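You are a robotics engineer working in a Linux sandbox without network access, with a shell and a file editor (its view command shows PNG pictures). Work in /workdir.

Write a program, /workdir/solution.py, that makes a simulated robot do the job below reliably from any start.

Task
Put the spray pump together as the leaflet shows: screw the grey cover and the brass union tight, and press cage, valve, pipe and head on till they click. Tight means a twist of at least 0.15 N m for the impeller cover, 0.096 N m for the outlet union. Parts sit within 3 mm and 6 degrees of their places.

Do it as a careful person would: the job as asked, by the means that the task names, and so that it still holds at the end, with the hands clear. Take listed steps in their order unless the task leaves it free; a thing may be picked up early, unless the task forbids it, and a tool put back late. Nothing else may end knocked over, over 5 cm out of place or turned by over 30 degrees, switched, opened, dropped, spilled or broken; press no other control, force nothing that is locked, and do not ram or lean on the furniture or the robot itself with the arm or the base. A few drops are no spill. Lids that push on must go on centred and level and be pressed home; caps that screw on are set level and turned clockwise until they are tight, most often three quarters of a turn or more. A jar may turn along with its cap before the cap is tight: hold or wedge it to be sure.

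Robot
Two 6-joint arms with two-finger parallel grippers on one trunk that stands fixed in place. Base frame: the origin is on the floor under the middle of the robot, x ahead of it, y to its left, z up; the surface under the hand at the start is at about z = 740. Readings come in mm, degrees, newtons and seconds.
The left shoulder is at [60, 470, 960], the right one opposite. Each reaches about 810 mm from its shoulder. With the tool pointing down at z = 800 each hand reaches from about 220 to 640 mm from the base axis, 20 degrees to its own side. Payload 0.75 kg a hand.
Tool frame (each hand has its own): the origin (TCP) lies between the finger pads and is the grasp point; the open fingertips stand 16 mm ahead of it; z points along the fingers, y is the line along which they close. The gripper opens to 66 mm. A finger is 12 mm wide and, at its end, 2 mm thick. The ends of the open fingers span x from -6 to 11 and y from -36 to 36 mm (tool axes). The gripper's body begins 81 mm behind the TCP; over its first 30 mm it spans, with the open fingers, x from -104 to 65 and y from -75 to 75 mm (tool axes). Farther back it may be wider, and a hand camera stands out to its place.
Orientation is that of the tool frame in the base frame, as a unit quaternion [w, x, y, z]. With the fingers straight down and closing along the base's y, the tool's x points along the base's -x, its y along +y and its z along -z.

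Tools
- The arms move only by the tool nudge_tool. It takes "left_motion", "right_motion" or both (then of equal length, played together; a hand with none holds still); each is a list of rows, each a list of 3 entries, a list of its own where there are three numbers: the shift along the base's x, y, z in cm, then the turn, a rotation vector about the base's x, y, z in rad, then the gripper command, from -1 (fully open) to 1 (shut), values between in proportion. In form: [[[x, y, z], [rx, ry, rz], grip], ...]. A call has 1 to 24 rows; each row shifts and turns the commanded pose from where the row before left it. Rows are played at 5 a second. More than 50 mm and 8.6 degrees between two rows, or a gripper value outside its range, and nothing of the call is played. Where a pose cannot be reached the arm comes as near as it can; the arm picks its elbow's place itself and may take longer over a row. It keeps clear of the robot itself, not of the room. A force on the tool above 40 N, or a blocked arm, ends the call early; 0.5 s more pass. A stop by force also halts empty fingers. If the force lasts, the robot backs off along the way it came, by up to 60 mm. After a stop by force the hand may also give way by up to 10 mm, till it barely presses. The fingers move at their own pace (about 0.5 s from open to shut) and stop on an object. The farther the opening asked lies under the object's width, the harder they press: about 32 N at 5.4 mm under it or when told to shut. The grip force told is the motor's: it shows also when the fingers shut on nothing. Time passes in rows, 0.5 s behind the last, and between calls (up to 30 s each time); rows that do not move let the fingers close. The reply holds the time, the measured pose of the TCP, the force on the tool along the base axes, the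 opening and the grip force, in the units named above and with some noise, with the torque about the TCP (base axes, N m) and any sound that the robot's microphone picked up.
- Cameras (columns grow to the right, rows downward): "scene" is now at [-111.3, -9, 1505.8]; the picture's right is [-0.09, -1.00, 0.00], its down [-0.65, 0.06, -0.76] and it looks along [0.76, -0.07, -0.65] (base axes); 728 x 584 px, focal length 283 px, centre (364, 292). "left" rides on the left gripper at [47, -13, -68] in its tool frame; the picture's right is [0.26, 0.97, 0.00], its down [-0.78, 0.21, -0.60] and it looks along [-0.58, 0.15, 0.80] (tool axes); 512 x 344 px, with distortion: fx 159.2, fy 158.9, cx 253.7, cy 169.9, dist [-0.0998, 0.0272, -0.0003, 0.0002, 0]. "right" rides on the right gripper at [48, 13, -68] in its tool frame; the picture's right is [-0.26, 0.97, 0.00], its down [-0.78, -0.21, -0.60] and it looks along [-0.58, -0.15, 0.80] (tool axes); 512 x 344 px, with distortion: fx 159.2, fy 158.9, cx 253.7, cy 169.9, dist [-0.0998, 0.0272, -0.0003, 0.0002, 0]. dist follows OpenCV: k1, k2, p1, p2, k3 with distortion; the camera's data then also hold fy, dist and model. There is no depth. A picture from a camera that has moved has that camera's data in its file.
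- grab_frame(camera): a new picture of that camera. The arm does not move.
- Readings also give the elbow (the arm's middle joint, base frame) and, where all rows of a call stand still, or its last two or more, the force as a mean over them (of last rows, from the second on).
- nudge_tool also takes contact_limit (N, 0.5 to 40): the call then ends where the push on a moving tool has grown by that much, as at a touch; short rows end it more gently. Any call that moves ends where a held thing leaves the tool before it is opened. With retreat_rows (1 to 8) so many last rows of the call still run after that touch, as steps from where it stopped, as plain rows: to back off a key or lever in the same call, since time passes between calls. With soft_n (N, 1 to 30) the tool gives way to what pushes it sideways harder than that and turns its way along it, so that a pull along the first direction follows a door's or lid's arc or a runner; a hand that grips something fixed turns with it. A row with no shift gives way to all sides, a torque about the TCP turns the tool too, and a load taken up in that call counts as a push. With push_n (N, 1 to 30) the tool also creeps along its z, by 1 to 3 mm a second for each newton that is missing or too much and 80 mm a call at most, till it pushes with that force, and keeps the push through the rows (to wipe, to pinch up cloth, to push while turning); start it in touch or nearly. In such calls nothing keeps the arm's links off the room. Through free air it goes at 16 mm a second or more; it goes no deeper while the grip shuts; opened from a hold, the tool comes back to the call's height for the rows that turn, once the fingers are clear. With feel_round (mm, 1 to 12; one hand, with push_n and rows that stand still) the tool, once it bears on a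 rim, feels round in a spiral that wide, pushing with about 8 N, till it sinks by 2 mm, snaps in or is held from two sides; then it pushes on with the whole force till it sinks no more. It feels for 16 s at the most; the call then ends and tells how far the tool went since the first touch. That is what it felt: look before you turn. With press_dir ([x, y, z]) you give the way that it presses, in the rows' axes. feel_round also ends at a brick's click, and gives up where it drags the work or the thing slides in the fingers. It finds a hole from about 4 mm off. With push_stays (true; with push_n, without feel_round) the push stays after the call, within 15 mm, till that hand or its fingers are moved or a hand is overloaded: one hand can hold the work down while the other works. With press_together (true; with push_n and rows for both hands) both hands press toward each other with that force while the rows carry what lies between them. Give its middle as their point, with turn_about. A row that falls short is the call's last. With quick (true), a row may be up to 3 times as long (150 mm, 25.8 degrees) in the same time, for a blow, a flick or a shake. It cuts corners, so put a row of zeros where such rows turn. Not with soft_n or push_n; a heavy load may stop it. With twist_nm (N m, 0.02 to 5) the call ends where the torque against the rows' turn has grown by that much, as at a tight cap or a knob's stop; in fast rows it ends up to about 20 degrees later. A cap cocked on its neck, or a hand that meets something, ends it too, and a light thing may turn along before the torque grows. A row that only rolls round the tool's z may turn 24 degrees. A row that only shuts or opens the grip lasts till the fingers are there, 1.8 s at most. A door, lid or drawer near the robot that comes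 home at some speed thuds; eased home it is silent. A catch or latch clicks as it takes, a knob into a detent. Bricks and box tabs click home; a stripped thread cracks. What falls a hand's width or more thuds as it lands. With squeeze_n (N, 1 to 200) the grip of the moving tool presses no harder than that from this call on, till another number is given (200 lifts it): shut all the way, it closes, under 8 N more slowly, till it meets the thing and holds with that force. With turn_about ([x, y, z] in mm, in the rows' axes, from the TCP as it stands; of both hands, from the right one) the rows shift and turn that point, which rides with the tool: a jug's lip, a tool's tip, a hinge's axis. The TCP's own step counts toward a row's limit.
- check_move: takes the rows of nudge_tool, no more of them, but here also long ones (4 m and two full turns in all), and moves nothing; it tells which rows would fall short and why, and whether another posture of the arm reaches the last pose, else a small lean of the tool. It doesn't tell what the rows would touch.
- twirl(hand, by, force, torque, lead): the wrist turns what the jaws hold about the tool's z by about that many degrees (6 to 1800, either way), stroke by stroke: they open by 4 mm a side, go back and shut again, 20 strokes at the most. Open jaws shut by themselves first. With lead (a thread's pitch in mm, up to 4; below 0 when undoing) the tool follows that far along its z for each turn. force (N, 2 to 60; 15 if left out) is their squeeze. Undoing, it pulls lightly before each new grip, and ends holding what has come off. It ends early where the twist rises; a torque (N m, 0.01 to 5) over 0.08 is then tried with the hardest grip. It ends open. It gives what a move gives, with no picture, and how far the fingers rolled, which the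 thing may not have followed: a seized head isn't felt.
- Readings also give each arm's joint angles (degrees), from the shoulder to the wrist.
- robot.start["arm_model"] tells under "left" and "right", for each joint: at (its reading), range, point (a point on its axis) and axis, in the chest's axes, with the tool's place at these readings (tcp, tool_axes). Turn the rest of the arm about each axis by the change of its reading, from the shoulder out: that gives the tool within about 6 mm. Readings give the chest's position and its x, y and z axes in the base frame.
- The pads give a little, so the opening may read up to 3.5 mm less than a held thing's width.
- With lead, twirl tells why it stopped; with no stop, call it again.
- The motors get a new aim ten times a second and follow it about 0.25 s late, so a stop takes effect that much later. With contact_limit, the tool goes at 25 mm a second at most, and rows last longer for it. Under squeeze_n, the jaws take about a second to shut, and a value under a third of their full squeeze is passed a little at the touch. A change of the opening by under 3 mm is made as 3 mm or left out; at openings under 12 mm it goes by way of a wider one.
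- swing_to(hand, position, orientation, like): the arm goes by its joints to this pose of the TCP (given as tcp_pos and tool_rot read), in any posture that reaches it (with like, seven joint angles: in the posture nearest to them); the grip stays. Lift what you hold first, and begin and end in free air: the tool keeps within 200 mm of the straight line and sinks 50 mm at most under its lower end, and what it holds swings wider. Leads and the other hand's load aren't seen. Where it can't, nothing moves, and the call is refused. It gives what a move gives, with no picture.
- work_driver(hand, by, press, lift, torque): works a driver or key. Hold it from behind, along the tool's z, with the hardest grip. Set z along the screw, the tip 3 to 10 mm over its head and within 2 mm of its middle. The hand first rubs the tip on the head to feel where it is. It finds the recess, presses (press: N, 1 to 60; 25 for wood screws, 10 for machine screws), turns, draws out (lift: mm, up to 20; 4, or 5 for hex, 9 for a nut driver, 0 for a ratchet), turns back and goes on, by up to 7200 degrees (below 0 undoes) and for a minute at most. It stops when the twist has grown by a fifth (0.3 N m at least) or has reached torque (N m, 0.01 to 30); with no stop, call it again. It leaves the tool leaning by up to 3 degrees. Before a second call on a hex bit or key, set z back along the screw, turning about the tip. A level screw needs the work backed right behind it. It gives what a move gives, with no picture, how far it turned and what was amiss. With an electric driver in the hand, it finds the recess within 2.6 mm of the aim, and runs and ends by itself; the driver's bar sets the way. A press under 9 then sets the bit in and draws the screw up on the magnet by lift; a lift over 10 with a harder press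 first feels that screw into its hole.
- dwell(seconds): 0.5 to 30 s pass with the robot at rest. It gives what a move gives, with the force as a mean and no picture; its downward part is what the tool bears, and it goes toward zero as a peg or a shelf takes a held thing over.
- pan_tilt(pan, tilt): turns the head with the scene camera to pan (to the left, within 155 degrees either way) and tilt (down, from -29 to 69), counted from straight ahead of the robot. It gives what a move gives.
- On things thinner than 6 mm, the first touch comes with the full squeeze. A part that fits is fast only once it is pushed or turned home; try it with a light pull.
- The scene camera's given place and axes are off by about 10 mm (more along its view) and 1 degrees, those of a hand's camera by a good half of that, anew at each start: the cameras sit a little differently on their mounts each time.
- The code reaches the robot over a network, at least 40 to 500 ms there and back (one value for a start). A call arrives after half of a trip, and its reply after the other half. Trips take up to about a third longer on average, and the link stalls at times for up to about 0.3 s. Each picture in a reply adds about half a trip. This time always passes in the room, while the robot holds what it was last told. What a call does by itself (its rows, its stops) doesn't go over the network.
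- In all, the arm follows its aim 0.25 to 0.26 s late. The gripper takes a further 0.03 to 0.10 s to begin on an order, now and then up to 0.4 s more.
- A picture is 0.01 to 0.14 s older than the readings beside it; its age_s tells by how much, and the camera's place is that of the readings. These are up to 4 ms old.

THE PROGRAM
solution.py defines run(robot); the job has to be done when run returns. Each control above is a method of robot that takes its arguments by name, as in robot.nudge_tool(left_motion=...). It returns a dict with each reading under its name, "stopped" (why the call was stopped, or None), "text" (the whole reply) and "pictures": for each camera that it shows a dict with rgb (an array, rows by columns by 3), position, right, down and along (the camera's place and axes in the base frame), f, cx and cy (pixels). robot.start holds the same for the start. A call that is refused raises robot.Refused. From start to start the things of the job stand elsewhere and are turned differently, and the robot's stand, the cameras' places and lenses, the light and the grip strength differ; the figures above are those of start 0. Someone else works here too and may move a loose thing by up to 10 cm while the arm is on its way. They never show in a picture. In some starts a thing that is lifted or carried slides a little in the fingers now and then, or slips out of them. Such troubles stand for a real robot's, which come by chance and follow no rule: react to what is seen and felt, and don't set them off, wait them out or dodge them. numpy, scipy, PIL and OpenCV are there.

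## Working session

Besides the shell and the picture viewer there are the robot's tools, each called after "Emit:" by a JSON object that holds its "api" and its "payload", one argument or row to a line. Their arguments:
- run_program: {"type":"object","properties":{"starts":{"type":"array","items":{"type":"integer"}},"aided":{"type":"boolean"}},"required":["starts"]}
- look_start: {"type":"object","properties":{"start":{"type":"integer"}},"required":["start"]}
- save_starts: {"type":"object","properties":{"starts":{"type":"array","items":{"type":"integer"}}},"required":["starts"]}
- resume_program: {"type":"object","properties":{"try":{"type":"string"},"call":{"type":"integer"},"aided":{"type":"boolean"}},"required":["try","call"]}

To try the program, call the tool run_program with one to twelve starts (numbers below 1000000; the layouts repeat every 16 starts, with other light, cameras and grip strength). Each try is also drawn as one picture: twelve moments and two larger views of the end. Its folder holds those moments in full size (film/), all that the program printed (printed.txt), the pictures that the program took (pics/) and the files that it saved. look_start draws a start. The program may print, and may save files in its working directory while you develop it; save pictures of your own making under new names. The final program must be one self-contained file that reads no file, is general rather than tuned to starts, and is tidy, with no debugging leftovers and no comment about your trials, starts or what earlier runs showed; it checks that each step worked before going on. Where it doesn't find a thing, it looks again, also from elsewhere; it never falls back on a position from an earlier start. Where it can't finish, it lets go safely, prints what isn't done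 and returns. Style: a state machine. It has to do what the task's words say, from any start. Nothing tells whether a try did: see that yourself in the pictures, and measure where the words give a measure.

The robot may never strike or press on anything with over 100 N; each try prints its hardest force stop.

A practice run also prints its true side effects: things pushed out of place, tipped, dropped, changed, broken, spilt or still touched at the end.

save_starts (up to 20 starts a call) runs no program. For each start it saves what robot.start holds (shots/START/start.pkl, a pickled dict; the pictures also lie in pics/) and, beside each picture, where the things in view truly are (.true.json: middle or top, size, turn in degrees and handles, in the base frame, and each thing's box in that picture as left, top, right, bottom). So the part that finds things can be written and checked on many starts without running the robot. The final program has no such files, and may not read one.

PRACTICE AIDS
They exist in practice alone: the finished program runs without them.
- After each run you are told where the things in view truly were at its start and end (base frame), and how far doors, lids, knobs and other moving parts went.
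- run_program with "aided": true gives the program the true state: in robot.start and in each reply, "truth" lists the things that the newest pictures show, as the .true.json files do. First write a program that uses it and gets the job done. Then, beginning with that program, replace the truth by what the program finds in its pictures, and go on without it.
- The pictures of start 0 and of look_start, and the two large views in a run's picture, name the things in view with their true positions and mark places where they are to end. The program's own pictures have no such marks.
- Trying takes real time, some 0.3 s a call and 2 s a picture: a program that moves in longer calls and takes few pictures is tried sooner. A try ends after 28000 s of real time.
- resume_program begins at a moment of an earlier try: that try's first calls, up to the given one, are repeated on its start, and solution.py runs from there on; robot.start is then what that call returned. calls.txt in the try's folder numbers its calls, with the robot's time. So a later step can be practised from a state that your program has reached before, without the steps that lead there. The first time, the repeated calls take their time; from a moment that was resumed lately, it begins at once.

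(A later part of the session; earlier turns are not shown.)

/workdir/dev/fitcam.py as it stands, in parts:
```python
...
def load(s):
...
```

```bash
cd /workdir && cat src/e_world.py && sed -n 100,161p src/c_shapes.py
```

```text
# ------------------------------------------------------------------ what is where

def adjoint(T):
    """Takes a twist from the frame T to the frame that T is given in."""
    R = T[:3, :3]
    return np.block([[R, np.cross(T[:3, 3], R.T).T], [np.zeros((3, 3)), R]])


def doubt(shift, turn, axes=np.eye(3), about=(0, 0, 0)):
    """The covariance of a twist, from spreads in mm and degrees along and about axes through a point."""
    to_own = adjoint(pose(axes, about))
    return to_own @ np.diag(np.r_[np.broadcast_to(shift, 3), np.radians(np.broadcast_to(turn, 3))] ** 2) @ to_own.T


class Part:
    """A part of the pump. Its place is kept relative to its holder: an arm, the pump's body or the room (None)."""

    def __init__(self, name, slot):
        self.name, self.slot, self.solids = name, slot, SHAPES[name]
        self.height = max(solid.high for solid in self.solids)
        self.rims = np.concatenate([solid.rims.reshape(-1, 3) for solid in self.solids])
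        self.tint, self.shade, self.rests, self.least_share = LOOKS[name]
        self.holder, self.local = None, None
        self.found, self.guesses, self.dead_ends = False, [], []
        self.fastened = self.done = False

    @property
    def rides(self):
        """Whether the part has become one with the body."""
        return self.done and self.holder is not None

    @property
    def pose(self):
        return self.local if self.holder is None else self.holder.pose @ self.local

    @property
    def axis(self):
        return self.pose[:3, 2]

    def point(self, height, x=0.0):
        return apply(self.pose, [x, 0, height])

    @property
    def middle(self):
        return self.point(self.height / 2)

    @property
    def tilt(self):
        return angle_between(self.axis, UP)

    def distance(self, points, T):
        """How far points lie from the part when it is at pose T."""
        own = apply(inverse(T), points)
        return min(solid.distance(own).min() for solid in self.solids)

    def doubt(self, shift, turn, T):
        """The spread of the part at pose T along the room's axes and about its middle. The body stays level."""
        if self.name == "body":
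            turn = np.minimum(turn, [0.5, 0.5, 180])
        return doubt(shift, turn, T[:3, :3].T, UP * self.height / 2)


class World:
    """A Kalman filter over the arms' joint errors, the cameras' mounts and the places of the parts."""

    STEADY_ERROR = np.array([2.2, 2.0, 2.0, 3.8, 3.0, 3.0])
    PASSING_ERROR = np.array([0.07, 0.07, 0.09, 0.15, 0.15, 0.15])

    def __init__(self, robot):
        self.robot, readings = robot, dict(robot.start)
        self.arms = [Arm(robot, side, readings) for side in ("left", "right")]
        slots = (slice(k, k + 6) for k in itertools.count(0, 6))
        self.slots = {arm: (next(slots), next(slots), next(slots)) for arm in self.arms}
        self.parts = {name: Part(name, next(slots)) for name in SHAPES}
        self.body, self.size = self.parts["body"], next(slots).start
        self.cov = np.zeros((self.size, self.size))
        self.passing = {arm: np.zeros(6) for arm in self.arms}
        self.last_look = {arm: arm.q for arm in self.arms}
        for arm, (steady, passing, mount) in self.slots.items():
            self.cov[steady, steady] = np.diag(self.STEADY_ERROR ** 2)
            self.cov[passing, passing] = np.diag(self.PASSING_ERROR ** 2)
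            self.cov[mount, mount] = doubt([4, 4, 10], 0.45)
            # The joints' errors tilt the tool by degrees, but at the fingertips they cancel to within a few mm.
            J = np.zeros((3, self.size))
            J[:, steady] = arm.jacobian(WORKING_POSTURE)[:3] * math.radians(1000)
            self.correct(J, np.eye(3) / 4 ** 2, np.zeros(3))

    def known(self):
        """The parts that have a place, be it only the one where they were last."""
        return [part for part in self.parts.values() if part.local is not None]

    def missing(self):
        return [part for part in self.parts.values() if not part.found]

    def held(self, arm):
        return next((part for part in self.known() if part.holder is arm), None)

    # the filter

    def sensitivity(self, thing):
        """How the twist of a tool or a part, in its own frame, follows the filter's state."""
        J = np.zeros((6, self.size))
        if isinstance(thing, Arm):
            steady, passing, _ = self.slots[thing]
            per_degree = thing.jacobian(thing.q) * np.repeat([1000, 1], 3)[:, None] * math.radians(1)
            J[:, steady] = J[:, passing] = adjoint(pose(thing.pose[:3, :3].T)) @ per_degree
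        elif thing is not None:
            J = adjoint(inverse(thing.local)) @ self.sensitivity(thing.holder)
            J[:, thing.slot] += np.eye(6)
        return J

    def as_seen(self, arm, thing):
        """A tool's or a part's pose in the camera's frame, and how its twist there follows the filter's state."""
        camera = adjoint(inverse(arm.mount)) @ self.sensitivity(arm)
        camera[:, self.slots[arm][2]] += np.eye(6)
        M = inverse(arm.camera) @ thing.pose
        return M, self.sensitivity(thing) - adjoint(inverse(M)) @ camera

    def correct(self, J, information, pull):
        gain = self.cov @ J.T @ np.linalg.inv(np.eye(len(J)) + information @ J @ self.cov @ J.T)
        change = gain @ pull
        self.cov -= gain @ information @ J @ self.cov
        self.cov = (self.cov + self.cov.T) / 2
        for arm, (steady, passing, mount) in self.slots.items():
            arm.offset = arm.offset + change[steady] + change[passing]
            self.passing[arm] += change[passing]
            arm.mount = arm.mount @ from_twist(change[mount])
        for part in self.known():
            part.local = part.local @ from_twist(change[part.slot])

    def assume(self, part, point, direction, value, spread):
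        """Takes in that a point of a part (or, for None, its axis) has about this value along a direction of its holder."""
        own = direction @ part.local[:3, :3]
        J = np.zeros((1, self.size))
        J[0, part.slot] = np.r_[0, 0, 0, np.cross(UP, own)] if point is None else np.r_[own, np.cross(point, own)]
        now = direction @ (part.local[:3, 2] if point is None else apply(part.local, point))
        self.correct(J, np.eye(1) / spread ** 2, np.array([value - now]) / spread ** 2)

    def put(self, part, T, spread, holder=None):
        """Starts a part's estimate afresh."""
        part.holder, part.local = holder, T if holder is None else inverse(holder.pose) @ T
        part.found, part.guesses = True, []
        self.cov[part.slot] = self.cov[:, part.slot] = 0
        self.cov[part.slot, part.slot] = spread

    def loosen(self, part, shift, turn):
        """Allows that a part has moved by about so much along and about the room's axes."""
        self.cov[part.slot, part.slot] += part.doubt(shift, turn, part.pose)

    def hand_over(self, part, holder):
        local = part.pose if holder is None else inverse(holder.pose) @ part.pose
        F = np.eye(self.size)
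        F[part.slot] = self.sensitivity(part) - adjoint(inverse(local)) @ self.sensitivity(holder)
        self.cov = F @ self.cov @ F.T
        part.holder, part.local = holder, local

    def forget(self, part):
        if part.holder is not None:
            self.hand_over(part, None)
        part.found, part.guesses = False, []

    def rest(self, part):
        """Takes in that a loose part rests on the table or a board, and that it stands or lies level if it nearly does."""
        is_body = part is self.body
        if part.tilt < 8:
            for direction in np.eye(3)[:2]:
                self.assume(part, None, direction, 0, math.radians(0.2 if is_body else 2))
        elif abs(part.tilt - 90) < 8 and 90 in part.rests:
            self.assume(part, None, UP, 0, math.radians(4))
        lowest = np.zeros(3) if part.tilt < 8 else part.rims[(part.rims @ part.local[2, :3]).argmin()]
        floor, spread = (TABLE, 0.3) if is_body else (BOSS, 10) if part.name == "seal" else (TABLE + 5, 5)
        if is_body or apply(part.local, lowest)[2] < DECK - 15:
            self.assume(part, lowest, UP, floor, spread)

    # pictures

    def snap(self, arm, blank=True):
        """Takes a picture. The passing part of the joints' errors fades with the way that the arm has come."""
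        reply = self.robot.grab_frame(camera=arm.side)
        shot = reply["pictures"][arm.side]
        picture = Picture(shot)
        axes = Rotation.from_matrix(np.c_[shot["right"], shot["down"], shot["along"]]).as_matrix()
        arm.note(pose(axes, shot["position"]) @ inverse(arm.told_mount))
        arm.listen(reply)
        passing, kept = self.slots[arm][1], 0.9 * math.exp(-norm(arm.q - self.last_look[arm]) / 25)
        self.cov[passing] *= kept
        self.cov[:, passing] *= kept
        self.cov[passing, passing] += np.diag(self.PASSING_ERROR ** 2) * (1 - kept ** 2)
        arm.offset = arm.offset - (1 - kept) * self.passing[arm]
        self.passing[arm] *= kept
        self.last_look[arm] = arm.q
        if blank:
            picture.blank([apply(inverse(arm.mount), hull) for side in (-1, 1) for hull in Finger(side, arm.gap).hulls])
            picture.balance(arm.camera)
        return picture

    def see_fingers(self, arm):
        """Finds how the camera sits on its mount from where the fingers show."""
        picture = self.snap(arm, blank=False)
        M, J = self.as_seen(arm, arm)
        fit = picture.fit([Finger(side, arm.gap) for side in (-1, 1)], M, J @ self.cov @ J.T)
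        if fit.agreement > 0.7:
            self.correct(J, 0.3 * fit.information, 0.3 * fit.pull)
        return fit.agreement > 0.7

    def screens(self, arm, part):
        """The parts that may hide the given one, posed in the camera's frame."""
        to_camera = inverse(arm.camera)
        return [(other.solids, to_camera @ other.pose) for other in self.known() if other.found and other is not part]

    def rating(self, picture, part, fit):
        """How well a fit shows the part: above 0.65 if its edges agree, or half agree and its colour is there."""
        if fit.size < 12 or fit.agreement < 0.33:
            return 0.0
        share = picture.likeness(picture.stain(part.tint), part.solids, fit.pose)[0]
        return fit.agreement + max(0.1, 0.5 * share) if part.done or share >= part.least_share else 0.0

    def see(self, arm, picture, part, doubted=False):
        """Improves the estimates with a part's outline, if the picture shows it where it is believed to be.

        A doubted part is taken to have shifted if it fits clearly better a little way off.
        """
        M, J = self.as_seen(arm, part)
        spread, screens = J @ self.cov @ J.T, self.screens(arm, part)
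        fit = picture.fit(part.solids, M, spread, screens)
        if doubted and fit.agreement < 0.8:
            slip = part.doubt([3, 3, 0.3] if part is self.body and part.holder is None else 2.5, 6, part.pose)
            wider = picture.fit(part.solids, M, spread + slip, screens)
            if wider.agreement > max(0.62, fit.agreement + 0.16) and wider.size > max(20, 0.8 * fit.size):
                self.cov[part.slot, part.slot] += slip
                fit = wider
        good = fit.surprise < 5 and self.rating(picture, part, fit) > 0.65
        if good:
            self.correct(J, fit.information, fit.pull)
        return good

    def adopt(self, arm, picture, part, T, holder=None):
        """Starts a part's estimate from a pose at which a picture shows it."""
        self.put(part, T, part.doubt(20 if holder is None else 3, 6, T), holder)
        M, J = self.as_seen(arm, part)
        fit = picture.fit(part.solids, M, part.doubt(2, 3, T), self.screens(arm, part), np.zeros(6))
        self.correct(J, fit.information, fit.pull)
        if holder is None:
            self.rest(part)

    def refind(self, arm, picture, part, poses, shift, turn):
        """Tries poses for a part that is not quite where it was believed, and keeps the best if it fits."""
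        to_camera, screens = inverse(arm.camera), self.screens(arm, part)
        fits = [picture.fit(part.solids, to_camera @ T, part.doubt(shift, turn, T), screens) for T in poses]
        best = max(fits, key=lambda fit: self.rating(picture, part, fit) - 0.02 * fit.surprise)
        good = self.rating(picture, part, best) > 0.8
        if good:
            self.adopt(arm, picture, part, arm.camera @ best.pose, part.holder)
        return good

    def weigh(self, arm, part, poses):
        """Takes a picture and rates how well it shows a part about each of these poses."""
        picture, to_camera, screens = self.snap(arm), inverse(arm.camera), self.screens(arm, part)
        fits = [picture.fit(part.solids, to_camera @ T, part.doubt(3.5, 7, T), screens) for T in poses]
        self.see(arm, picture, part, doubted=True)
        return np.array([self.rating(picture, part, fit) for fit in fits])

    def rethink(self, part, T):
        self.put(part, T, part.doubt(6, 8, T), part.holder)

    def is_possible(self, part, T):
        """Whether a part may be at a pose: within an arm's reach, which the leaflet's pictures are not, and not ruled out."""
        middle = apply(T, UP * part.height / 2)
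        return (min(norm((middle - arm.shoulder)[:2]) for arm in self.arms) < REACH
                and sum(norm(middle - place) < 25 for place in part.dead_ends) < 3)

    def hunt(self, arm, picture, seen):
        """Looks for the missing parts. A guess counts once a second picture bears it out."""
        borne_out, seen = [], list(seen)
        for part in self.missing():
            for first in part.guesses:
                second = judge(picture, arm.camera, part, first.pose, 5, 4, self.body)
                if min(first.merit, second.merit) > 0.8 and first.merit + second.merit > 2.1:
                    borne_out.append((first.merit + second.merit, part, inverse(arm.camera) @ second.pose))
        for _, part, M in sorted(borne_out, key=lambda entry: -entry[0]):
            T = arm.camera @ M
            core = apply(T, part.rims).mean(0, keepdims=True)
            rivals = [other for other in seen if other is not self.body or part.tint == other.tint]
            if not part.found and all(norm(other.middle - core) > 14 and other.distance(core, other.pose) > 2 for other in rivals):
                self.adopt(arm, picture, part, T)
                seen.append(part)
        for part in self.missing():
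            fresh = spot(picture, arm.camera, part, self.body, seen)
            part.guesses = [guess for guess in fresh if guess.merit > 0.8 and self.is_possible(part, guess.pose)][:8] + part.guesses[:4]
                      [(7.69, 1.91, 17.66), (17.79, 23.22, -31.63), (1, 1, 0)],
                      [(7.92, 0.19, 16.77), (-1.6, 0.09, 16.41), (0, -1, 1)]])
    BLADE = np.array([(7.9, 0.1, 16.8), (-1.6, 0.1, 16.4), (7.7, 1.9, 17.7), (-1.8, 1.9, 17.3), (17.8, 23.2, -31.6),
                      (15.6, 7.0, -35.1), (-26.8, 7.1, -53.3), (-19.0, 23.2, -31.6), (-26.8, 27.0, -53.3)])
    ROOT = np.array([(x, y, z) for y in (7.5, 29.0) for x, z in ((16, -33), (25, -42), (25, -56), (18, -71), (-22, -71), (-27, -53))])

    def __init__(self, side, gap):
        self.mirror, self.shift = np.array([1, side, 1]), np.array([0, side * gap / 2, 0])
        self.hulls = [hull * self.mirror + self.shift for hull in (self.BLADE, self.ROOT)]
        self.sharp = True

    def edges(self, eye):
        found = []
        for (start, end, outward), count in zip(self.EDGES * self.mirror, (24, 24, 4)):
            along = np.linspace(0.06, 0.94, count)[:, None]
            found.append((self.shift + start + along * (end - start), unit(end - start) + 0 * along, outward + 0 * along, np.ones(count)))
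        return [np.concatenate(column) for column in zip(*found)]


@functools.lru_cache(maxsize=64)
def hand_points(gap):
    """Points all over the hand's surface, in the tool's frame: first those of the fingers, then those of its body."""
    ribs = [(0, 5), (1, 6), (2, 4), (3, 7), (4, 8)]
    along = np.linspace(0, 1, 10)[:, None] ** 1.5
    blade = np.concatenate([Finger.BLADE[a] * (1 - along) + Finger.BLADE[b] * along for a, b in ribs] + [Finger.ROOT])
    fingers = np.concatenate([(blade + [0, gap / 2, 0]) * [1, side, 1] for side in (-1, 1)])
    boxes = [((30, 65), (-34, 34), (-90, -62)), ((-104, -30), (-32, 32), (-125, -85)), ((-30, 30), (-75, 75), (-110, -80))]
    grids = [np.meshgrid(np.linspace(*x, 4), np.linspace(*y, 6), z) for x, y, z in boxes]
    return fingers, np.concatenate([np.stack(grid, -1).reshape(-1, 3) for grid in grids])


NECK, OUTLET = -21.7, 43.4
SHAPES = {
    "body": [tube(16.4, 19.4, 48, 62.5, x=NECK), tube(6.5, 11.8, 6.5, 55, x=OUTLET),
             turned((13.2, 5.1), (13.2, 9), half=(50.6, 22.7)),
             turned((11.2, 6.5), (11.2, 50.9), x=NECK, half=(17.75, 17.75)),
             turned((2, 6.5), (2, 48), x=20, half=(14, 5.2))],
    "impeller": [turned((7.7, 0), (7.7, 24.6)), turned((15.1, 24.4), (15.1, 24.9)),
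                 turned((14, 24.9), (13, 31.8), sharp=False), turned((4.2, 31.8), (4.2, 49.3), (3.7, 50))],
    "seal": [tube(19.9, 25.7, 0.6, 1.9)],
    "cover": [turned((26.2, 0), (26.2, 11.5), (8.7, 11.5), (8.7, 39.4))],
    "blue ring": [tube(9.3, 20.7, 0, 12.9)],
    "white ring": [tube(9.6, 21.0, 0, 11.2)],
    "cage": [Solid([(0, 0), (24.8, 0), (24.8, 30.1), (0, 32)])],
    "union": [turned((5.2, 0), (6.2, 9), (12.5, 9), (12.5, 21.3), (5.8, 21.3), (5.8, 31.2), (5.2, 34))],
    "valve": [Solid([(0, 12), (7.2, 12), (7.2, 0), (10.5, 0), (10.5, 16), (10.6, 16), (10.6, 21.2), (10.5, 28),
                     (5.3, 28), (5.3, 38.4), (4.3, 40), (0, 40)])],
    "pipe": [turned((8.5, 0), (8.5, 56), (4.4, 56), (4.4, 66.2), (3.5, 68))],
    "head": [Solid([(0, 12), (5.8, 12), (5.8, 0), (8.1, 0), (8.1, 21), (18.9, 21), (18.9, 28.7), (13, 30), (0, 30)])],
}

# The middle of the union's collar, and a turn about it.
COLLAR = pose(p=[0, 0, 15.15])
END_FOR_END = COLLAR @ pose(rot_y(180)) @ inverse(COLLAR)

# A part's colour, its log brightness against the wood, the tilts at which it comes to rest, and how much of it shows
# that colour at least while nothing covers it.
Look = namedtuple("Look", "tint shade rests least_share", defaults=[0.35])
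LOOKS = {"body": Look("grey", -1.1, (0,), 0), "impeller": Look("grey", 0.0, (0, 74)), "seal": Look("red", -0.3, (0,)),
         "cover": Look("grey", 0.0, (0, 122)), "blue ring": Look("blue", -0.7, (0,)), "white ring": Look("grey", 0.3, (0,)),
         "cage": Look("grey", -1.0, (0, 90, 180)), "union": Look("yellow", -0.6, (90, 51, 122, 0, 180)), "valve": Look("teal", -0.3, (0, 90)),
         "pipe": Look("grey", 0.1, (0, 90), 0), "head": Look("yellow", -0.1, (0, 62, 180))}
```

```bash
cd /workdir && cat dev/harness.py dev/x_res.py dev/res.txt dev/ed.py dev/stub.py dev/reach2.py dev/lib.py; sed -n 1,110p src/d_sight.py
```

```text
"logging wrapper round sol.Job; writes log.txt / log.pkl / trace.pkl / checkpoints in the try's folder"
import sys,pickle,os,re,time,traceback; sys.path.insert(0,'/workdir/dev')
from viz import *
import sol
class Count:
    def __init__(s,robot): s.r=robot; s.n=0; s.g=0; s.start=robot.start; s.Refused=robot.Refused; s.tr={}; s.last=None; s.eat(robot.start); s.note=None
    def eat(s,r):
        for t in r.get('truth',[]) or []:
            if t['name'] in NAMES: s.tr[NAMES[t['name']]]=dict(t,n=s.n)
    def __getattr__(s,k):
        def f(**kw):
            s.n+=1; s.g+=k=='grab_frame'; r=getattr(s.r,k)(**kw); s.eat(r); s.last=r
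            x=[l for l in r['text'].split('\n') if not re.match(r'(left|right)[_ ]|time|chest|head pan|truth|stops so far|\s*$',l)]
            if k!='grab_frame' and (x or r['stopped']) and s.note: s.note('    !',k,r['stopped'] or '',' | '.join(x)[:150])
            return r
        return f
def relink(J,rb):
    J.robot=J.world.robot=rb
    for a in J.world.arms: a.robot=rb
def run(robot,resume=None,first=None):
    rb=Count(robot); log=[]; trace=[]; out=open('log.txt','w'); t0=time.process_time()
    if resume:
        J,rb.n,tr=pickle.load(open(resume,'rb')); rb.tr={**tr,**rb.tr}; relink(J,rb)
    else: J=Job(rb)
    W=J.world; H=J.hands
    def note(*a): print('[%d]'%rb.n,*a,file=out,flush=True)
    rb.note=note
    def rel(p):
        t=rb.tr.get(p.name); b=rb.tr.get('body'); s=''
        if p.local is None: return 'unknown'
        c=p.point(TH[p.name]/2)
        if p.name!='body' and W.body.local is not None and norm((c-W.body.point(0,SEATS[p.name].x))[:2])<30:
            x=SEATS[p.name].x; s='est%s/%.0f'%(c-W.body.point(TH[p.name]/2,x),p.tilt)
            if t and b: s+=' true%s/%d'%(np.array(t['centre'])-np.r_[b['centre'][:2],740+TH[p.name]/2]-rot_z(b['yaw'])[:,0]*x,t['tilt'])
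        else:
            s='est%s/%.0f/%.0f'%(c.round(),p.tilt,heading_of(p.pose[:3,0] if p.name=='body' else p.axis))
            if t: s+=' true%s/%d/%d'%(np.array(t['centre']),t['tilt'],t['yaw'] if p.name=='body' else wrap(t['yaw']-90))
        return s+('(old)' if t and rb.n-t['n']>3 else '')
    def wrapm(cls,name,after=None,before=None):
        f0=getattr(cls,name)
        def f(s,*a,**k):
            if before: before(s,*a,**k)
            r=f0(s,*a,**k)
            if after: after(r,s,*a,**k)
            return r
        f.__name__=name; setattr(cls,name,f)
    def snapped(p,s,arm,blank=True):
        log.append(dict(n=rb.n,g=rb.g,truth=rb.last.get('truth'),side=arm.side,gap=arm.gap,mount=arm.mount.copy(),q=arm.q,cam=arm.camera,fits={},parts={q.name:q.pose for q in W.known()},shot={k:v for k,v in rb.last['pictures'][arm.side].items() if k!='rgb'}))
    wrapm(World,'snap',snapped)
    def rated(r,s,pic,part,fit):
        old=log[-1]['fits'].get(part.name)
        if old is None or r>old[4]: log[-1]['fits'][part.name]=(fit.pose,fit.agreement,fit.size,fit.surprise,r)
    wrapm(World,'rating',rated)
    see0=World.see
    def see(s,arm,pic,p,*a,**k):
        T=p.local.copy(); r=see0(s,arm,pic,p,*a,**k); d=norm(apply(T,UP*p.height/2)-apply(p.local,UP*p.height/2)); t=angle_between(T[:3,2],p.local[:3,2])
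        if a and a[0] and (d>3 or t>5): note('  jump',p.name,'%.1f/%.0f'%(d,t),rel(p),fits(p))
        return r
    World.see=see
    def fits(*ps): return ' '.join('%s %.2f/%.0f/%.1f'%(p.name[:4],*log[-1]['fits'][p.name][1:4]) for p in ps if p.name in log[-1]['fits'])
    wrapm(World,'weigh',lambda r,s,a,p,c: note('  ends',r[:2].round(2),'%.2f'%r.max(),rel(p)))
    wrapm(World,'rethink',lambda r,s,p,T: note('  RETHINK',rel(p)))
    wrapm(World,'see_fingers',lambda r,s,a: r or note('  fingers NOT seen',a.side))
    wrapm(World,'adopt',lambda r,s,arm,pic,p,*a,**k: note('  adopt',p.name,rel(p)))
    wrapm(World,'refind',lambda r,s,arm,pic,p,*a,**k: r or note('  unseen',p.name,fits(p)))
    wrapm(Planner,'choose',lambda h,s,p,f: h and note('  hold',h.arm.side,'slant',h.slant,'cost %.0f'%h.cost,'direct' if h.direct else 'stage',h.grip.height))
    def inhand(p): return 'pad%s axis%s'%(apply(inverse(p.local),PAD),(p.local[:3,2]*57).round())
    wrapm(Hands,'take',lambda r,s,p,h: note('  took gap',h.arm.gap,'F',h.arm.push,inhand(p),fits(p)))
    wrapm(Hands,'check_hold',lambda r,s,a,g,*o: note('  held gap',a.gap,'F',a.push,rel(W.held(a)),inhand(W.held(a)),fits(W.held(a),*o)))
    wrapm(Hands,'approach',lambda r,s,a,T,**k: r and note('  touch F',np.array(a.read('wrist_force')),'short by',a.pose[:3,3]-T[:3,3]))
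    wrapm(Hands,'tighten',lambda r,s,a,p,w: note('  tighten',r,'q5 %.0f'%a.q[5]))
    wrapm(Arm,'press',lambda r,a,f,at,**k: f and note('    press',f,np.array(a.read('wrist_force')),a.pose[:3,3]))
    play0=Arm.play
    def play(a,aims,**k):
        e=dict(side=a.side,who=sys._getframe(1).f_code.co_name+'<'+sys._getframe(2).f_code.co_name,c0=a.command.copy(),q0=a.q_read.copy(),droop=a.droop.copy(),t0=a.readings['time'],cmds=[q-a.offset+a.droop for q in aims[-1:]],p0=a.pose)
        r=play0(a,aims,**k); e.update(n=rb.n,q1=a.q_read.copy(),t1=a.readings['time'],p1=a.pose,F=np.array(a.read('wrist_force')),M=np.array(a.read('moment')),gap=a.gap,stop=r,goal=sys._getframe(1).f_locals.get('T')); trace.append(e); return r
    Arm.play=play
    def state(name):
        f0=getattr(Job,name)
        def f(s):
            if name=='next_step':
                relink(J,None); W.arms[0].readings.pop('pictures',None); pickle.dump((J,rb.n,rb.tr),open('ck_%d.pkl'%rb.n,'wb')); relink(J,rb)
                pickle.dump(log,open('log.pkl','wb')); pickle.dump(trace,open('trace.pkl','wb'))
            else: note(name.upper(),J.part.name,rel(J.part) if name in('assess','recover') else 't=%.0f cpu=%.0f'%(W.arms[0].readings['time'],time.process_time()-t0))
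            try: return f0(s)
            except (Trouble,rb.Refused) as e: note('TROUBLE',name,e); raise
            except Exception: note('TROUBLE BUG',traceback.format_exc()); raise
        f.__name__=name; setattr(Job,name,f)
    for n in 'prepare survey next_step locate assess accept fetch set_down insert screw unscrew push straighten dead_end recover check_base finish'.split(): state(n)
    if resume: Job.prepare=first or (lambda s:s.next_step)
    try: J.run()
    except Exception: note(traceback.format_exc()); raise
    finally: pickle.dump(log,open('log.pkl','wb')); pickle.dump(trace,open('trace.pkl','wb'))
"resume from a checkpoint named in /workdir/dev/res.txt: 'RUN CKCALL LASTPART [force]' lines, chosen by start number"
import harness,os,glob,re
from viz import *
def run(robot,first=None):
    s=os.getcwd().split('start')[-1]
    r,c,last,*more=next(l.split() for l in open('/workdir/dev/res.txt') if l.split()[0].endswith('start'+s))
    def begin(J):
        for p in J.steps: p.solids=SHAPES[p.name]; p.tint,p.shade,p.rests,p.least_share=LOOKS[p.name]
        J.steps=J.steps[:1+[p.name for p in J.steps].index(last.replace('_',' '))]
        for a in J.world.arms:
            a.update({k:v for k,v in robot.start.items() if k!='pictures'}); a.relax()
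        J.hands.last_seen=[]; J.hands.busy=set(J.world.arms)
        if 'force' in more:
            choose=Planner.choose; state=[]
            def once(s,p,f):
                if not state: state.append(1); p.dead_ends.append(p.middle); raise Trouble('forced dead end')
                return choose(s,p,f)
            Planner.choose=once
        if 'bench' in more:
            bench=Planner.bench; Planner.bench=lambda s: bench(s) if J.world.parts['union'].done else BENCHES[int(more[1])]
        return first(J) if first else J.next_step
    harness.run(robot,resume='/workdir/runs/%s/ck_%s.pkl'%(r,c),first=begin)
056_start78 549 valve bench 3
def sub(f,a,b,n=1):
    s=open(f).read(); assert s.count(a)>=1,(f,a); open(f,'w').write(s.replace(a,b) if n==0 else s.replace(a,b,n))
S='/workdir/src/'; P=S+'f_plan.py'; G=S+'g_skills.py'; W=S+'e_world.py'; X=S+'e_x_find.py'; J=S+'h_job.py'; A=S+'a_base.py'; B=S+'b_arm.py'; C=S+'c_shapes.py'; D=S+'d_sight.py'
import sys; sys.path.insert(0,'/workdir/dev')
import harness
def run(robot): harness.run(robot)
from dry import *
W=world(9); P=Planner(W)
for n in ['impeller','seal','cover']: W.put(W.parts[n],pose(p=[309,25,790]),np.eye(6))
W.put(W.body,pose(rot_z(-88),[309,3,740]),np.eye(6))
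a=W.arms[0]
for n,tilt in [('blue ring',0),('seal',0),('cover',0),('cage',0),('head',0),('head',62),('valve',90),('union',90),('impeller',74),('pipe',90)]:
    p=W.parts[n]; old=p.local; o=[]
    for hd in ([0] if tilt==0 else [-34,10,56,146]):
        best=0
        for r in range(690,790,5):
            R=rot_z(hd)@rot_y(tilt); c=np.r_[a.shoulder[:2]+r*rot_z(-38)[:2,0],0]
            p.local=pose(R,c-R[:,2]*[1,1,0]*p.height/2+UP*(740-(p.rims@R[2]).min()))
            try: arm,T=P.dragging(p)
            except Trouble: break
            best=r,arm.solve(T).round().astype(int).tolist() if hd in(0,56) else ''
        o.append(best)
    print(n,tilt,o,flush=True); p.local=old
from viz import *
import pickle,glob,json
class Run:
    def __init__(s,run):
        s.d=d='/workdir/runs/'+run; s.log=pickle.load(open(d+'/log.pkl','rb'))
        s.files=sorted([f for f in glob.glob(d+'/pics/*.png') if not f.split('/')[-1].startswith('000_')],key=lambda f:int(f.split('/')[-1].split('_')[0]))
        if len(s.files)==s.log[-1]['g']+1: s.files=s.files[1:]
    def at(s,c): return next(e for e in s.log if e['n']>=c)
    def pic(s,e,balance=True):
        pic=Picture(dict(e['shot'],rgb=cv2.imread(s.files[e['g']-1])[:,:,::-1]))
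        pic.blank([apply(inverse(e['mount']),h) for k in(-1,1) for h in Finger(k,e['gap']).hulls])
        if balance: pic.balance(e['cam'])
        return pic
def boxat(pic,p,half):
    u=pic.pixels(p); x0=int(np.clip(u[0]-half,0,max(0,512-2*half))); y0=int(np.clip(u[1]-half,0,max(0,344-2*half))); return (x0,y0,min(512,x0+2*half),min(344,y0+2*half))


# ------------------------------------------------------------------ pictures

# Colours as log(red / green) and log(blue / green), taken against those of the table's wood.
TINTS = {"grey": (-0.17, 0.27), "red": (0.7, 0.05), "blue": (-0.8, 0.95), "teal": (-0.85, 0.28), "yellow": (0.05, -1.05)}
SCATTER = np.random.default_rng(0).normal(size=(2400, 6))


def sample(image, pixels):
    flat = np.clip(pixels, -9, 2000).reshape(-1, pixels.shape[-2], 2).astype(np.float32)
    return cv2.remap(image, flat, None, cv2.INTER_LINEAR).reshape(*pixels.shape[:-1], *image.shape[2:])


def grown(mask, by):
    return cv2.dilate(mask, cv2.getStructuringElement(cv2.MORPH_ELLIPSE, (2 * by + 1, 2 * by + 1)))


def window(image, corner, shape):
    """A part of an image, with zeros where it reaches beyond the image."""
    move = np.array([[1, 0, -corner[0]], [0, 1, -corner[1]]], float)
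    return cv2.warpAffine(image, move, (int(shape[1]), int(shape[0])), flags=cv2.INTER_NEAREST)


class Picture:
    """A hand camera's picture, with the means to lay shapes over it. Shapes are posed in the camera's frame."""

    def __init__(self, shot):
        self.focal = np.array([shot["f"], shot.get("fy", shot["f"])])
        self.centre = np.array([shot["cx"], shot["cy"]]) - 0.5
        self.lens = np.array(shot.get("dist", np.zeros(5)))
        self.rgb = cv2.GaussianBlur(shot["rgb"].astype(np.float32), (0, 0), 0.7)
        logs = np.log(self.rgb + 18)
        self.tones = np.dstack([np.sqrt(self.rgb.mean(2) + 18) / 5.5, 1.5 * (logs[..., 0] - logs[..., 1]),
                                1.5 * (logs[..., 2] - logs[..., 1])])
        soft = cv2.GaussianBlur(self.tones, (0, 0), 1.0)
        self.slopes = cv2.Sobel(soft, -1, 1, 0) / 4, cv2.Sobel(soft, -1, 0, 1) / 4
        self.free = np.pad(np.ones(np.array(self.rgb.shape[:2]) - 4, np.float32), 2)
        self.table, self.colour, self.light, self.stains = None, None, None, {}

    def pixels(self, points):
        depth = np.maximum(points[..., 2], 1e-3)
        x, y = np.clip(points[..., 0] / depth, -3, 3), np.clip(points[..., 1] / depth, -3, 3)
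        k1, k2, p1, p2, _ = self.lens
        r = x * x + y * y
        gain = 1 + k1 * r + k2 * r * r
        return np.stack([x * gain + 2 * p1 * x * y + p2 * (r + 2 * x * x),
                         y * gain + p1 * (r + 2 * y * y) + 2 * p2 * x * y], -1) * self.focal + self.centre

    def rays(self, pixels):
        K = np.array([[self.focal[0], 0, self.centre[0]], [0, self.focal[1], self.centre[1]], [0, 0, 1]])
        flat = cv2.undistortPoints(np.array(pixels, float).reshape(-1, 1, 2), K, self.lens)[:, 0]
        return unit(np.c_[flat, np.ones(len(flat))])

    def blank(self, hulls):
        """Leaves out the parts of the picture that convex hulls cover."""
        covered = np.zeros(self.free.shape, np.uint8)
        for hull in hulls:
            flat = np.clip(hull[:, :2] / np.maximum(hull[:, 2:], 2), -30, 30).astype(np.float32)
            corners = cv2.convexHull(flat)[:, 0]
            rim = np.concatenate([np.linspace(a, b, 40) for a, b in zip(corners, np.roll(corners, -1, 0))])
            cv2.fillPoly(covered, [np.round(self.pixels(np.c_[rim, np.ones(len(rim))])).astype(np.int32)], 1)
        self.free[grown(covered, 2) > 0] = 0

    def balance(self, camera):
        """Marks where the picture shows the work area, and takes its colours against the wood there."""
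        height, width = self.free.shape
        grid = np.stack(np.meshgrid(np.arange(1.5, width, 4), np.arange(1.5, height, 4)), -1)
        rays = (self.rays(grid) @ camera[:3, :3].T).reshape(*grid.shape[:2], 3)
        spots = camera[:2, 3] + rays[..., :2] * (BOARD - camera[2, 3]) / np.minimum(rays[..., 2:], -1e-3)
        inside = ((spots > WORK_AREA[0]) & (spots < WORK_AREA[1])).all(-1).astype(np.uint8)
        self.table = cv2.resize(inside, (width, height), interpolation=cv2.INTER_NEAREST) * self.free > 0
        logs = np.log(cv2.GaussianBlur(self.rgb, (0, 0), 0.7) + 3)
        self.colour, self.light = logs[..., [0, 2]] - logs[..., [1]], logs.mean(2)
        colours = self.colour[self.table if self.table.sum() > 2000 else self.free > 0][::7]
        woody = (np.abs(colours - [0.25, -0.4]) < [0.15, 0.25]).all(1)
        self.colour -= np.median(colours[woody] if woody.sum() > 100 else colours, 0)
        woody = ((np.abs(self.colour - [0.06, -0.12]) < [0.14, 0.22]).all(2) * self.free)[..., None]
        self.colour -= cv2.blur(self.colour * woody, (41, 41)) / (cv2.blur(woody, (41, 41))[..., None] + 0.1)

    def stain(self, tint):
        """How much each pixel has of a tint, from 0 to 1."""
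        if tint not in self.stains:
            own = np.array(TINTS[tint], np.float32)
            share = self.colour @ own / (own @ own)
            astray = np.linalg.norm(self.colour - np.clip(share, 0, 1 + norm(own))[..., None] * own, axis=2) / norm(own)
            self.stains[tint] = np.clip((share - 0.2) / 0.4, 0, 1) * np.clip((0.6 - astray) / 0.25, 0, 1)
        return self.stains[tint]

    def silhouette(self, solids, M, margin=6):
        """The mask of solids at pose M in a window round them, and that window's upper left pixel."""
        rims = [np.clip(self.pixels(apply(M, solid.rims)), -300, 800) for solid in solids]
        every = np.concatenate([rim.reshape(-1, 2) for rim in rims])
        corner = np.floor(every.min(0)).astype(int) - margin
        mask = np.zeros((np.ceil(every.max(0)).astype(int) + margin + 1 - corner)[::-1], np.uint8)
        for solid, rim in zip(solids, rims):
            rim = np.round((rim - corner) * 4).astype(np.int32)
            for k in range(len(rim) - 1):
                cv2.fillConvexPoly(mask, cv2.convexHull(rim[k:k + 2].reshape(-1, 2)), 1, shift=2)
            if solid.outline[0, 0] > 0:
                low, high = (cv2.fillConvexPoly(np.zeros_like(mask), cv2.convexHull(end), 1, shift=2) for end in rim[[0, -1]])
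                mask[(low & high) > 0] = 0
        return mask, corner

    def slide(self, stain, solids, M, box):
        """Slides a silhouette about a box of pixels: how well it covers the stain at best, and the shift for that."""
        mask, corner = self.silhouette(solids, M)
        band = grown(mask, 5) - grown(mask, 1)
        size = np.array(mask.shape[::-1])
        reach = np.abs(box - size) // 2 + 5
```

```bash
cd /workdir && sed -n 110,224p src/d_sight.py; cat dev/dry.py | head -30; grep -n "" runs/071_start145/log.txt | sed -n '/\[32[0-9]\]/,$p' | head -40; ls runs/071_start145/*.pkl
```

```text
        reach = np.abs(box - size) // 2 + 5
        pattern = (mask / max(mask.sum(), 1) - band / max(band.sum(), 1)).astype(np.float32)
        scores = cv2.matchTemplate(window(stain, corner - reach, (size + 2 * reach)[::-1]), pattern, cv2.TM_CCORR)
        _, best, _, where = cv2.minMaxLoc(scores)
        return best, where - reach

    def likeness(self, stain, solids, M):
        """How much of the stain a silhouette holds, how much lies round it, and how much lighter it is than that."""
        mask, corner = self.silhouette(solids, M)
        stain, free, light = (window(image, corner, mask.shape) for image in (stain, self.free, self.light))
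        inside = (mask > 0) & (free > 0)
        band = (grown(mask, 6) > grown(mask, 2)) & (free > 0)
        if inside.sum() < 10 or band.sum() < 10:
            return 0.0, 0.0, 0.0
        return stain[inside].mean(), stain[band].mean(), np.median(light[inside]) - np.median(light[band])

    def outline(self, solids, M, others=()):
        """The visible edge points of solids at pose M: places, pixels, normals, their gain for a twist, weights."""
        eye = inverse(M)[:3, 3]
        points, tangents, outward, weights = (np.concatenate(c) for c in zip(*[s.edges(eye) for s in solids if s.sharp]))
        seen = apply(M, points)
        keep = np.nonzero((weights > 0) & (seen[:, 2] > 12) & (sample(self.free, self.pixels(seen)) > 0.99))[0]
        for screens, N in [(solids, M), *others]:
            back = inverse(N)
            for screen in screens:
                if len(keep) and isinstance(screen, Solid):
                    keep = keep[~screen.hides(apply(back, seen[keep]), back[:3, 3])]
        pixels = self.pixels(seen[keep])
        gain = np.stack([(self.pixels(seen[keep] + 0.01 * axis) - pixels) / 0.01 for axis in M[:3, :3].T], -1)
        normals = unit(np.einsum("nij,nj->ni", gain, tangents[keep])[:, ::-1] * [1, -1])
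        normals *= np.where(np.einsum("ni,nij,nj->n", normals, gain, outward[keep]) < 0, -1, 1)[:, None]
        gain = np.einsum("ni,nij->nj", normals, gain)
        return points[keep], pixels, normals, np.c_[gain, np.cross(points[keep], gain)], weights[keep]

    def profile(self, pixels, normals, reach):
        """Steps along the normals, how much the picture changes at each, and how clear an edge peaks there (0 to 1)."""
        steps = np.arange(-reach - 1, reach + 1.01, 0.5)
        across, along = normals[:, None], normals[:, None, ::-1] * [-1, 1]
        probes = pixels[:, None] + across * steps[:, None]
        change = sum(sample(self.tones, probes + 0.6 * across + k * along) - sample(self.tones, probes - 0.6 * across + k * along)
                     for k in (-1, 0, 1)) / 3
        strength = np.linalg.norm(change, axis=2) * (sample(self.free, probes) > 0.99)
        before, at, after = strength[:, :-2], strength[:, 1:-1], strength[:, 2:]
        peaks = (at > before) & (at >= after) & (before > 0) & (after > 0)
        return steps, strength, np.pad(peaks * np.clip((at - 0.025) / 0.08, 0, 1), ((0, 0), (1, 1)))

    def match(self, pixels, normals, reach):
        """How far along each normal the picture's nearest clear edge lies, and how clear it is."""
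        steps, strength, clear = self.profile(pixels, normals, reach)
        merit = (clear > 0) * np.minimum(strength, 0.35) ** 0.7 * np.exp(-0.5 * (steps / (0.6 * reach)) ** 2)
        rows, best = np.arange(len(pixels)), merit[:, 1:-1].argmax(1) + 1
        a, b, c = (strength[rows, best + k] for k in (-1, 0, 1))
        return np.where(clear[rows, best] > 0, steps[best] + 0.25 * (a - c) / np.minimum(a - 2 * b + c, -1e-6), 0), clear[rows, best]

    def search(self, solids, M, spread, others=()):
        """The twist within the spread whose shift lays the outline best on the picture's edges."""
        points, _, normals, gain, weights = self.outline(solids, M, others)
        if len(points) < 8:
            return np.zeros(6)
        variances, axes = np.linalg.eigh(spread[:3, :3])
        axes = axes * np.sqrt(np.maximum(variances, 1e-9))
        counts = 3 * np.sqrt(((gain[:, :3] @ axes) ** 2).mean(0)) / 1.1
        counts = np.round(counts / max(1, (np.prod(2 * counts + 1) / 5000) ** (1 / 3))).astype(int)
        grid = np.stack(np.meshgrid(*[np.arange(-n, n + 1) * 3 / max(n, 1) for n in counts]), -1).reshape(-1, 3)
        grid = grid[np.linalg.norm(grid, axis=1) < 3.3]
        some = slice(None, None, max(1, len(points) // 90))
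        pixels = self.pixels(apply(M, points[some] + (grid @ axes.T)[:, None]))
        slope = sum(sample(self.slopes[k], pixels) * normals[some, k:k + 1] for k in (0, 1))
        edgy = np.where(sample(self.free, pixels) > 0.99, np.minimum(np.linalg.norm(slope, axis=2), 0.15) / 0.15, 0.25)
        merit = edgy @ weights[some] / weights[some].sum() - 0.01 * (grid ** 2).sum(1)
        return spread[:, :3] @ np.linalg.solve(spread[:3, :3], axes @ grid[merit.argmax()])

    def explore(self, solids, M, spread, others, twist):
        """The best of many twists about a first one, each rated by the edges that lie along the outline's normals."""
        _, pixels, normals, gain, weights = self.outline(solids, M @ from_twist(twist), others)
        if len(pixels) < 8:
            return twist
        some = slice(None, None, max(1, len(pixels) // 70))
        steps, _, clear = self.profile(pixels[some], normals[some], 10)
        gain, weights, prior = gain[some], weights[some] / weights[some].sum(), np.linalg.inv(spread + 1e-9 * np.eye(6))
        cloud = np.linalg.cholesky(np.linalg.inv(prior / 1.4 ** 2 + gain.T @ (gain * weights[:, None]) / 2.0 ** 2)).T
        best = twist[None]
        for width, scatter, kept in ((1.3, 1.0, 30), (0.9, 0.3, 10), (0.7, 0.12, 1)):
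            edgy = (clear[:, None] * np.exp(-0.5 * ((steps[:, None] - steps) / width) ** 2)).max(2)
            tries = np.vstack([best, np.resize(best, SCATTER.shape) + scatter * SCATTER @ cloud])
            at = np.clip(((tries - twist) @ gain.T - steps[0]) * 2 + 0.5, 0, len(steps) - 1).astype(int)
            merit = edgy[np.arange(len(gain)), at] @ weights - 0.012 * ((tries @ prior) * tries).sum(1)
            best = tries[np.argsort(-merit)[:kept]]
        return best[0]

    def fit(self, solids, M, spread, others=(), twist=None):
        """Fits solids that are believed at M, within a spread, to the picture's edges."""
        if twist is None:
            twist = self.explore(solids, M, spread, others, self.search(solids, M, spread, others))
        prior = np.zeros((9, 9))
        prior[:6, :6] = np.linalg.inv(spread + 1e-9 * np.eye(6))
        prior[6:, 6:] = np.diag(1 / np.array([0.3, 0.15, 0.15]) ** 2)
        for reach in (2.5, 2, 2, 2):
            _, pixels, normals, gain, weights = self.outline(solids, M @ from_twist(twist), others)
            if len(pixels) < 8:
                return Fit(M, 0.0, 0.0, 0.0, np.zeros((6, 6)), np.zeros(6))
            offsets, clear = self.match(pixels, normals, reach)
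            J, wanted, x = np.c_[gain, weights == 1, normals], offsets + gain @ twist, np.r_[twist, 0, 0, 0]
            for _ in range(4):
                trust = clear * weights / (1 + ((wanted - J @ x) / (0.3 * reach)) ** 2) ** 2 / 0.7 ** 2
                H, pull = J.T @ (J * trust[:, None]), J.T @ (trust * wanted)
                x = np.linalg.solve(H + prior, pull)
            twist = x[:6]
        blur = H[:6, 6:] @ np.linalg.inv((H + prior)[6:, 6:])
        agreement = (clear * (np.abs(wanted - J @ x) < 0.8)) @ weights / weights.sum()
        return Fit(M @ from_twist(twist), agreement, weights.sum(), math.sqrt(twist @ prior[:6, :6] @ twist),
                   H[:6, :6] - blur @ H[6:, :6], pull[:6] - blur @ pull[6:])


Fit = namedtuple("Fit", "pose agreement size surprise information pull")
from lay import *
import pickle,time
class Fake:
    def __init__(s,k): s.start=pickle.load(open('/workdir/shots/%d/start.pkl'%k,'rb'))
def world(k):
    W=World(Fake(k)); 
    for n,t in truth(k).items():
        if n in NAMES: W.put(W.parts[NAMES[n]],tpose(t),np.eye(6))
    return W
if __name__=='__main__':
  for k in eval(sys.argv[1]):
    W=world(k); P=Planner(W); out=[]; t0=time.time()
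    for n in ['body',*SEATS]:
        p=W.parts[n]; s=n[:4]
        for it in range(3):
            try: h=P.choose(p,[])
            except Trouble: s+=' NOWAY'; break
            s+=' %s%d/%.0f'%(h.arm.side[0].upper(),h.slant,h.cost)
            if h.direct: break
            W.hand_over(p,None); a=h.arm; loc=inverse(h.tool)@p.pose; q0=p.local; p.holder,p.local=a,loc; land=P.laying(a,p,h.grip.width)@loc; p.holder=None
            tilt=angle_between(land[:3,2],UP); p.local=land
            if n=='body':
                off=wrap(heading_of(land[:3,0])+90); s+='>%d'%off
                if abs(off)<=20.1: break
            else:
                s+='>t%.0f,h%.0f'%(tilt,heading_of(land[:3,2]))
                rest=dict(LANDINGS[n])[round(tilt)]; R=rot_z(heading_of(land[:3,2]))@rot_y(rest); p.local=pose(R,[*land[:2,3],740-(p.rims@R[2]).min()])
        if n!='body': W.put(p,W.body.pose@pose(p=[SEATS[n].x,0,SEATS[n].home]),np.eye(6),W.body)
        out.append(s)
    print(k,'%.0fs'%(time.time()-t0),' | '.join(out),flush=True)
84:[320]     press 20 [ 2.5 -5.4 20.3] [306.6  17.5 815.2]
85:[322]   tighten 0.57 q5 -34
86:[325] LOCATE cover t=538 cpu=83
87:[329] ASSESS cover est[-0.5  0.8 56.3]/2 true[-0.4 -0.5 55. ]/0
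88:[329] ACCEPT cover t=544 cpu=85
89:[329] CHECK_BASE blue ring t=544 cpu=85
90:[329] LOCATE blue ring t=544 cpu=85
91:[334]   adopt blue ring est[652.  65. 751.]/16/-34 true[650.  69. 753.]/18/76
92:[334] ASSESS blue ring est[652.  65. 751.]/16/-34 true[650.  69. 753.]/18/76
93:[334] FETCH blue ring t=555 cpu=86
94:[334]   hold left slant 60 cost 35 stage 8.5
95:[336]   unseen blue ring blue 0.09/78/0.9
96:[338]   unseen blue ring blue 0.12/77/0.5
97:[338] TROUBLE fetch it is no longer where it was
98:[338] RECOVER blue ring est[652.  65. 751.]/16/-34 true[657.  10. 747.]/0/73
99:[339] CHECK_BASE blue ring t=564 cpu=89
100:[341] LOCATE blue ring t=567 cpu=90
101:[345]   adopt blue ring est[656.   8. 750.]/2/86 true[657.  10. 747.]/0/73
102:[345] ASSESS blue ring est[656.   8. 750.]/2/86 true[657.  10. 747.]/0/73
103:[345] FETCH blue ring t=575 cpu=91
104:[345] DEAD_END blue ring t=575 cpu=91
105:[345] TROUBLE dead_end there is no way to take it
106:[345] RECOVER blue ring est[656.   8. 750.]/2/86 true[657.  10. 747.]/0/73
107:[346] CHECK_BASE blue ring t=578 cpu=91
108:[348] LOCATE blue ring t=582 cpu=92
109:[352]   adopt blue ring est[659.   6. 747.]/1/-174 true[657.  10. 747.]/0/73
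110:[352] ASSESS blue ring est[659.   6. 747.]/1/-174 true[657.  10. 747.]/0/73
111:[352] FETCH blue ring t=590 cpu=93
112:[352] DEAD_END blue ring t=590 cpu=94
113:[352] TROUBLE dead_end it is out of reach
114:[352] RECOVER blue ring est[659.   6. 747.]/1/-174 true[657.  10. 747.]/0/73
115:[353] CHECK_BASE blue ring t=593 cpu=94
116:[355] LOCATE blue ring t=596 cpu=94
117:[359]   adopt blue ring est[658.   7. 748.]/2/175 true[657.  10. 747.]/0/73
118:[359] ASSESS blue ring est[658.   7. 748.]/2/175 true[657.  10. 747.]/0/73
119:[359] FETCH blue ring t=604 cpu=95
120:[359] DEAD_END blue ring t=604 cpu=96
121:[359] TROUBLE dead_end it is out of reach
122:[359] RECOVER blue ring est[658.   7. 748.]/2/175 true[657.  10. 747.]/0/73
123:[360] CHECK_BASE blue ring t=607 cpu=96
runs/071_start145/ck_145.pkl
runs/071_start145/ck_208.pkl
runs/071_start145/ck_29.pkl
runs/071_start145/ck_329.pkl
runs/071_start145/ck_65.pkl
runs/071_start145/log.pkl
runs/071_start145/trace.pkl
```

```bash
cd /workdir && grep -n -E "pipe|TROUBLE" runs/071_start133/log.txt | grep -v "press" | sed -n 1,50p | cut -c1-200; python3 - <<'E'
import pickle
s=pickle.load(open('/workdir/shots/0/start.pkl','rb'))
print(s['arm_model']['left']['range'])
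E
```

```text
6:[20]   adopt pipe est[ 596. -217.  782.]/1/-78 true[ 592. -220.  783.]/0/-177
124:[555]   adopt pipe est[ 597. -231.  778.]/0/-153 true[ 592. -220.  783.]/0/-177
171:[719] TROUBLE fetch something is in the fingers' way
183:[753] TROUBLE fetch something is in the fingers' way
260:[1080] CHECK_BASE pipe t=2224 cpu=244
261:[1080] LOCATE pipe t=2224 cpu=244
262:[1085]   adopt pipe est[ 588. -221.  785.]/23/115 true[ 587. -221.  784.]/22/177
263:[1085] ASSESS pipe est[ 588. -221.  785.]/23/115 true[ 587. -221.  784.]/22/177
264:[1085] FETCH pipe t=2239 cpu=246
266:[1088]   jump pipe 1.0/6 est[ 587. -221.  784.]/20/102 true[ 587. -221.  784.]/22/177 pipe 0.72/91/1.0
267:[1108]   took gap 15.5 F 2.8 pad[ 0.8 -1.2 43.6] axis[-21.  -0. -53.] pipe 0.79/68/0.7
268:[1110]   held gap 15.5 F -3.8 est[ 586. -222.  815.]/22/97 true[ 587. -221.  816.]/22/177 pad[ 0.7 -1.  43.7] axis[-21.  -0. -53.] pipe 0.86/68/0.2
269:[1110] INSERT pipe t=2282 cpu=247
270:[1112]   held gap 15.5 F 0.2 est[ -0.8   1.  145.2]/2 true[ -1.    2.3 145. ]/1 pad[ 0.6 -1.  43.5] axis[-21.  -1. -53.] pipe 0.76/68/0.5 body 0.73/150/0.6 valv 0.48/79/1.0
271:[1139]   held gap 15.5 F 1.5 est[  0.8   1.  104.6]/1 true[  1.    2.3 105. ]/1 pad[ 0.6 -1.1 43.7] axis[-22.  -0. -53.] pipe 0.68/68/0.5 body 0.73/149/1.0 valv 0.43/53/0.3
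279:[1152] LOCATE pipe t=2352 cpu=252
280:[1156] ASSESS pipe est[ 0.2 -0.9 96.5]/2 true[ 0.2  0.2 97. ]/1
281:[1156] ACCEPT pipe t=2360 cpu=254
289:[1196] TROUBLE fetch something is in the fingers' way
302:[1230] TROUBLE fetch it is not in the hand
317:[1301] TROUBLE set_down the right arm was stopped (stopped in row 7 (right hand): the arm was blocked (forearm on something outside); the commanded pose is now the measured one)
345:[1335] CHECK_BASE pipe t=2780 cpu=294
346:[1335] LOCATE pipe t=2780 cpu=294
347:[1339]   jump pipe 3.7/8 est[ 3.   2.9 97.3]/11 true[ 1.  6. 99.]/5 pipe 0.81/90/1.9
348:[1339] ASSESS pipe est[ 3.   2.9 97.5]/11 true[ 1.  6. 99.]/5
349:[1339] ACCEPT pipe t=2792 cpu=295
360:[1375]   held gap 36.6 F -2.1 est[ 22.2 -12.2 196.9]/1 true[ 21. -10. 199.]/2 pad[ 0.9  0.  23.6] axis[ 28.  -0. -50.] head 0.81/31/1.2 body 0.72/94/0.6 pipe 0.00/0/0.0
362:[1403]   held gap 36.6 F 5.1 est[  5.4   2.7 166.8]/1 true[  4.   4. 167.]/6 pad[ 0.7  0.4 21.9] axis[ 28.  -4. -50.] head 0.77/30/0.3 body 0.68/82/0.7 pipe 0.00/0/0.0
363:[1433]   held gap 36.6 F 3.0 est[  3.9   2.5 162.9]/2 true[  2.   3. 163.]/4 pad[ 0.7  0.5 21.6] axis[ 28.  -4. -49.] head 0.80/30/0.1 body 0.64/80/0.4 pipe 0.00/0/0.0
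[[-175.0, 175.0], [-104.0, 70.0], [0.0, 0.0], [2.0, 178.0], [-175.0, 175.0], [-105.0, 126.0], [-175.0, 175.0]]
```

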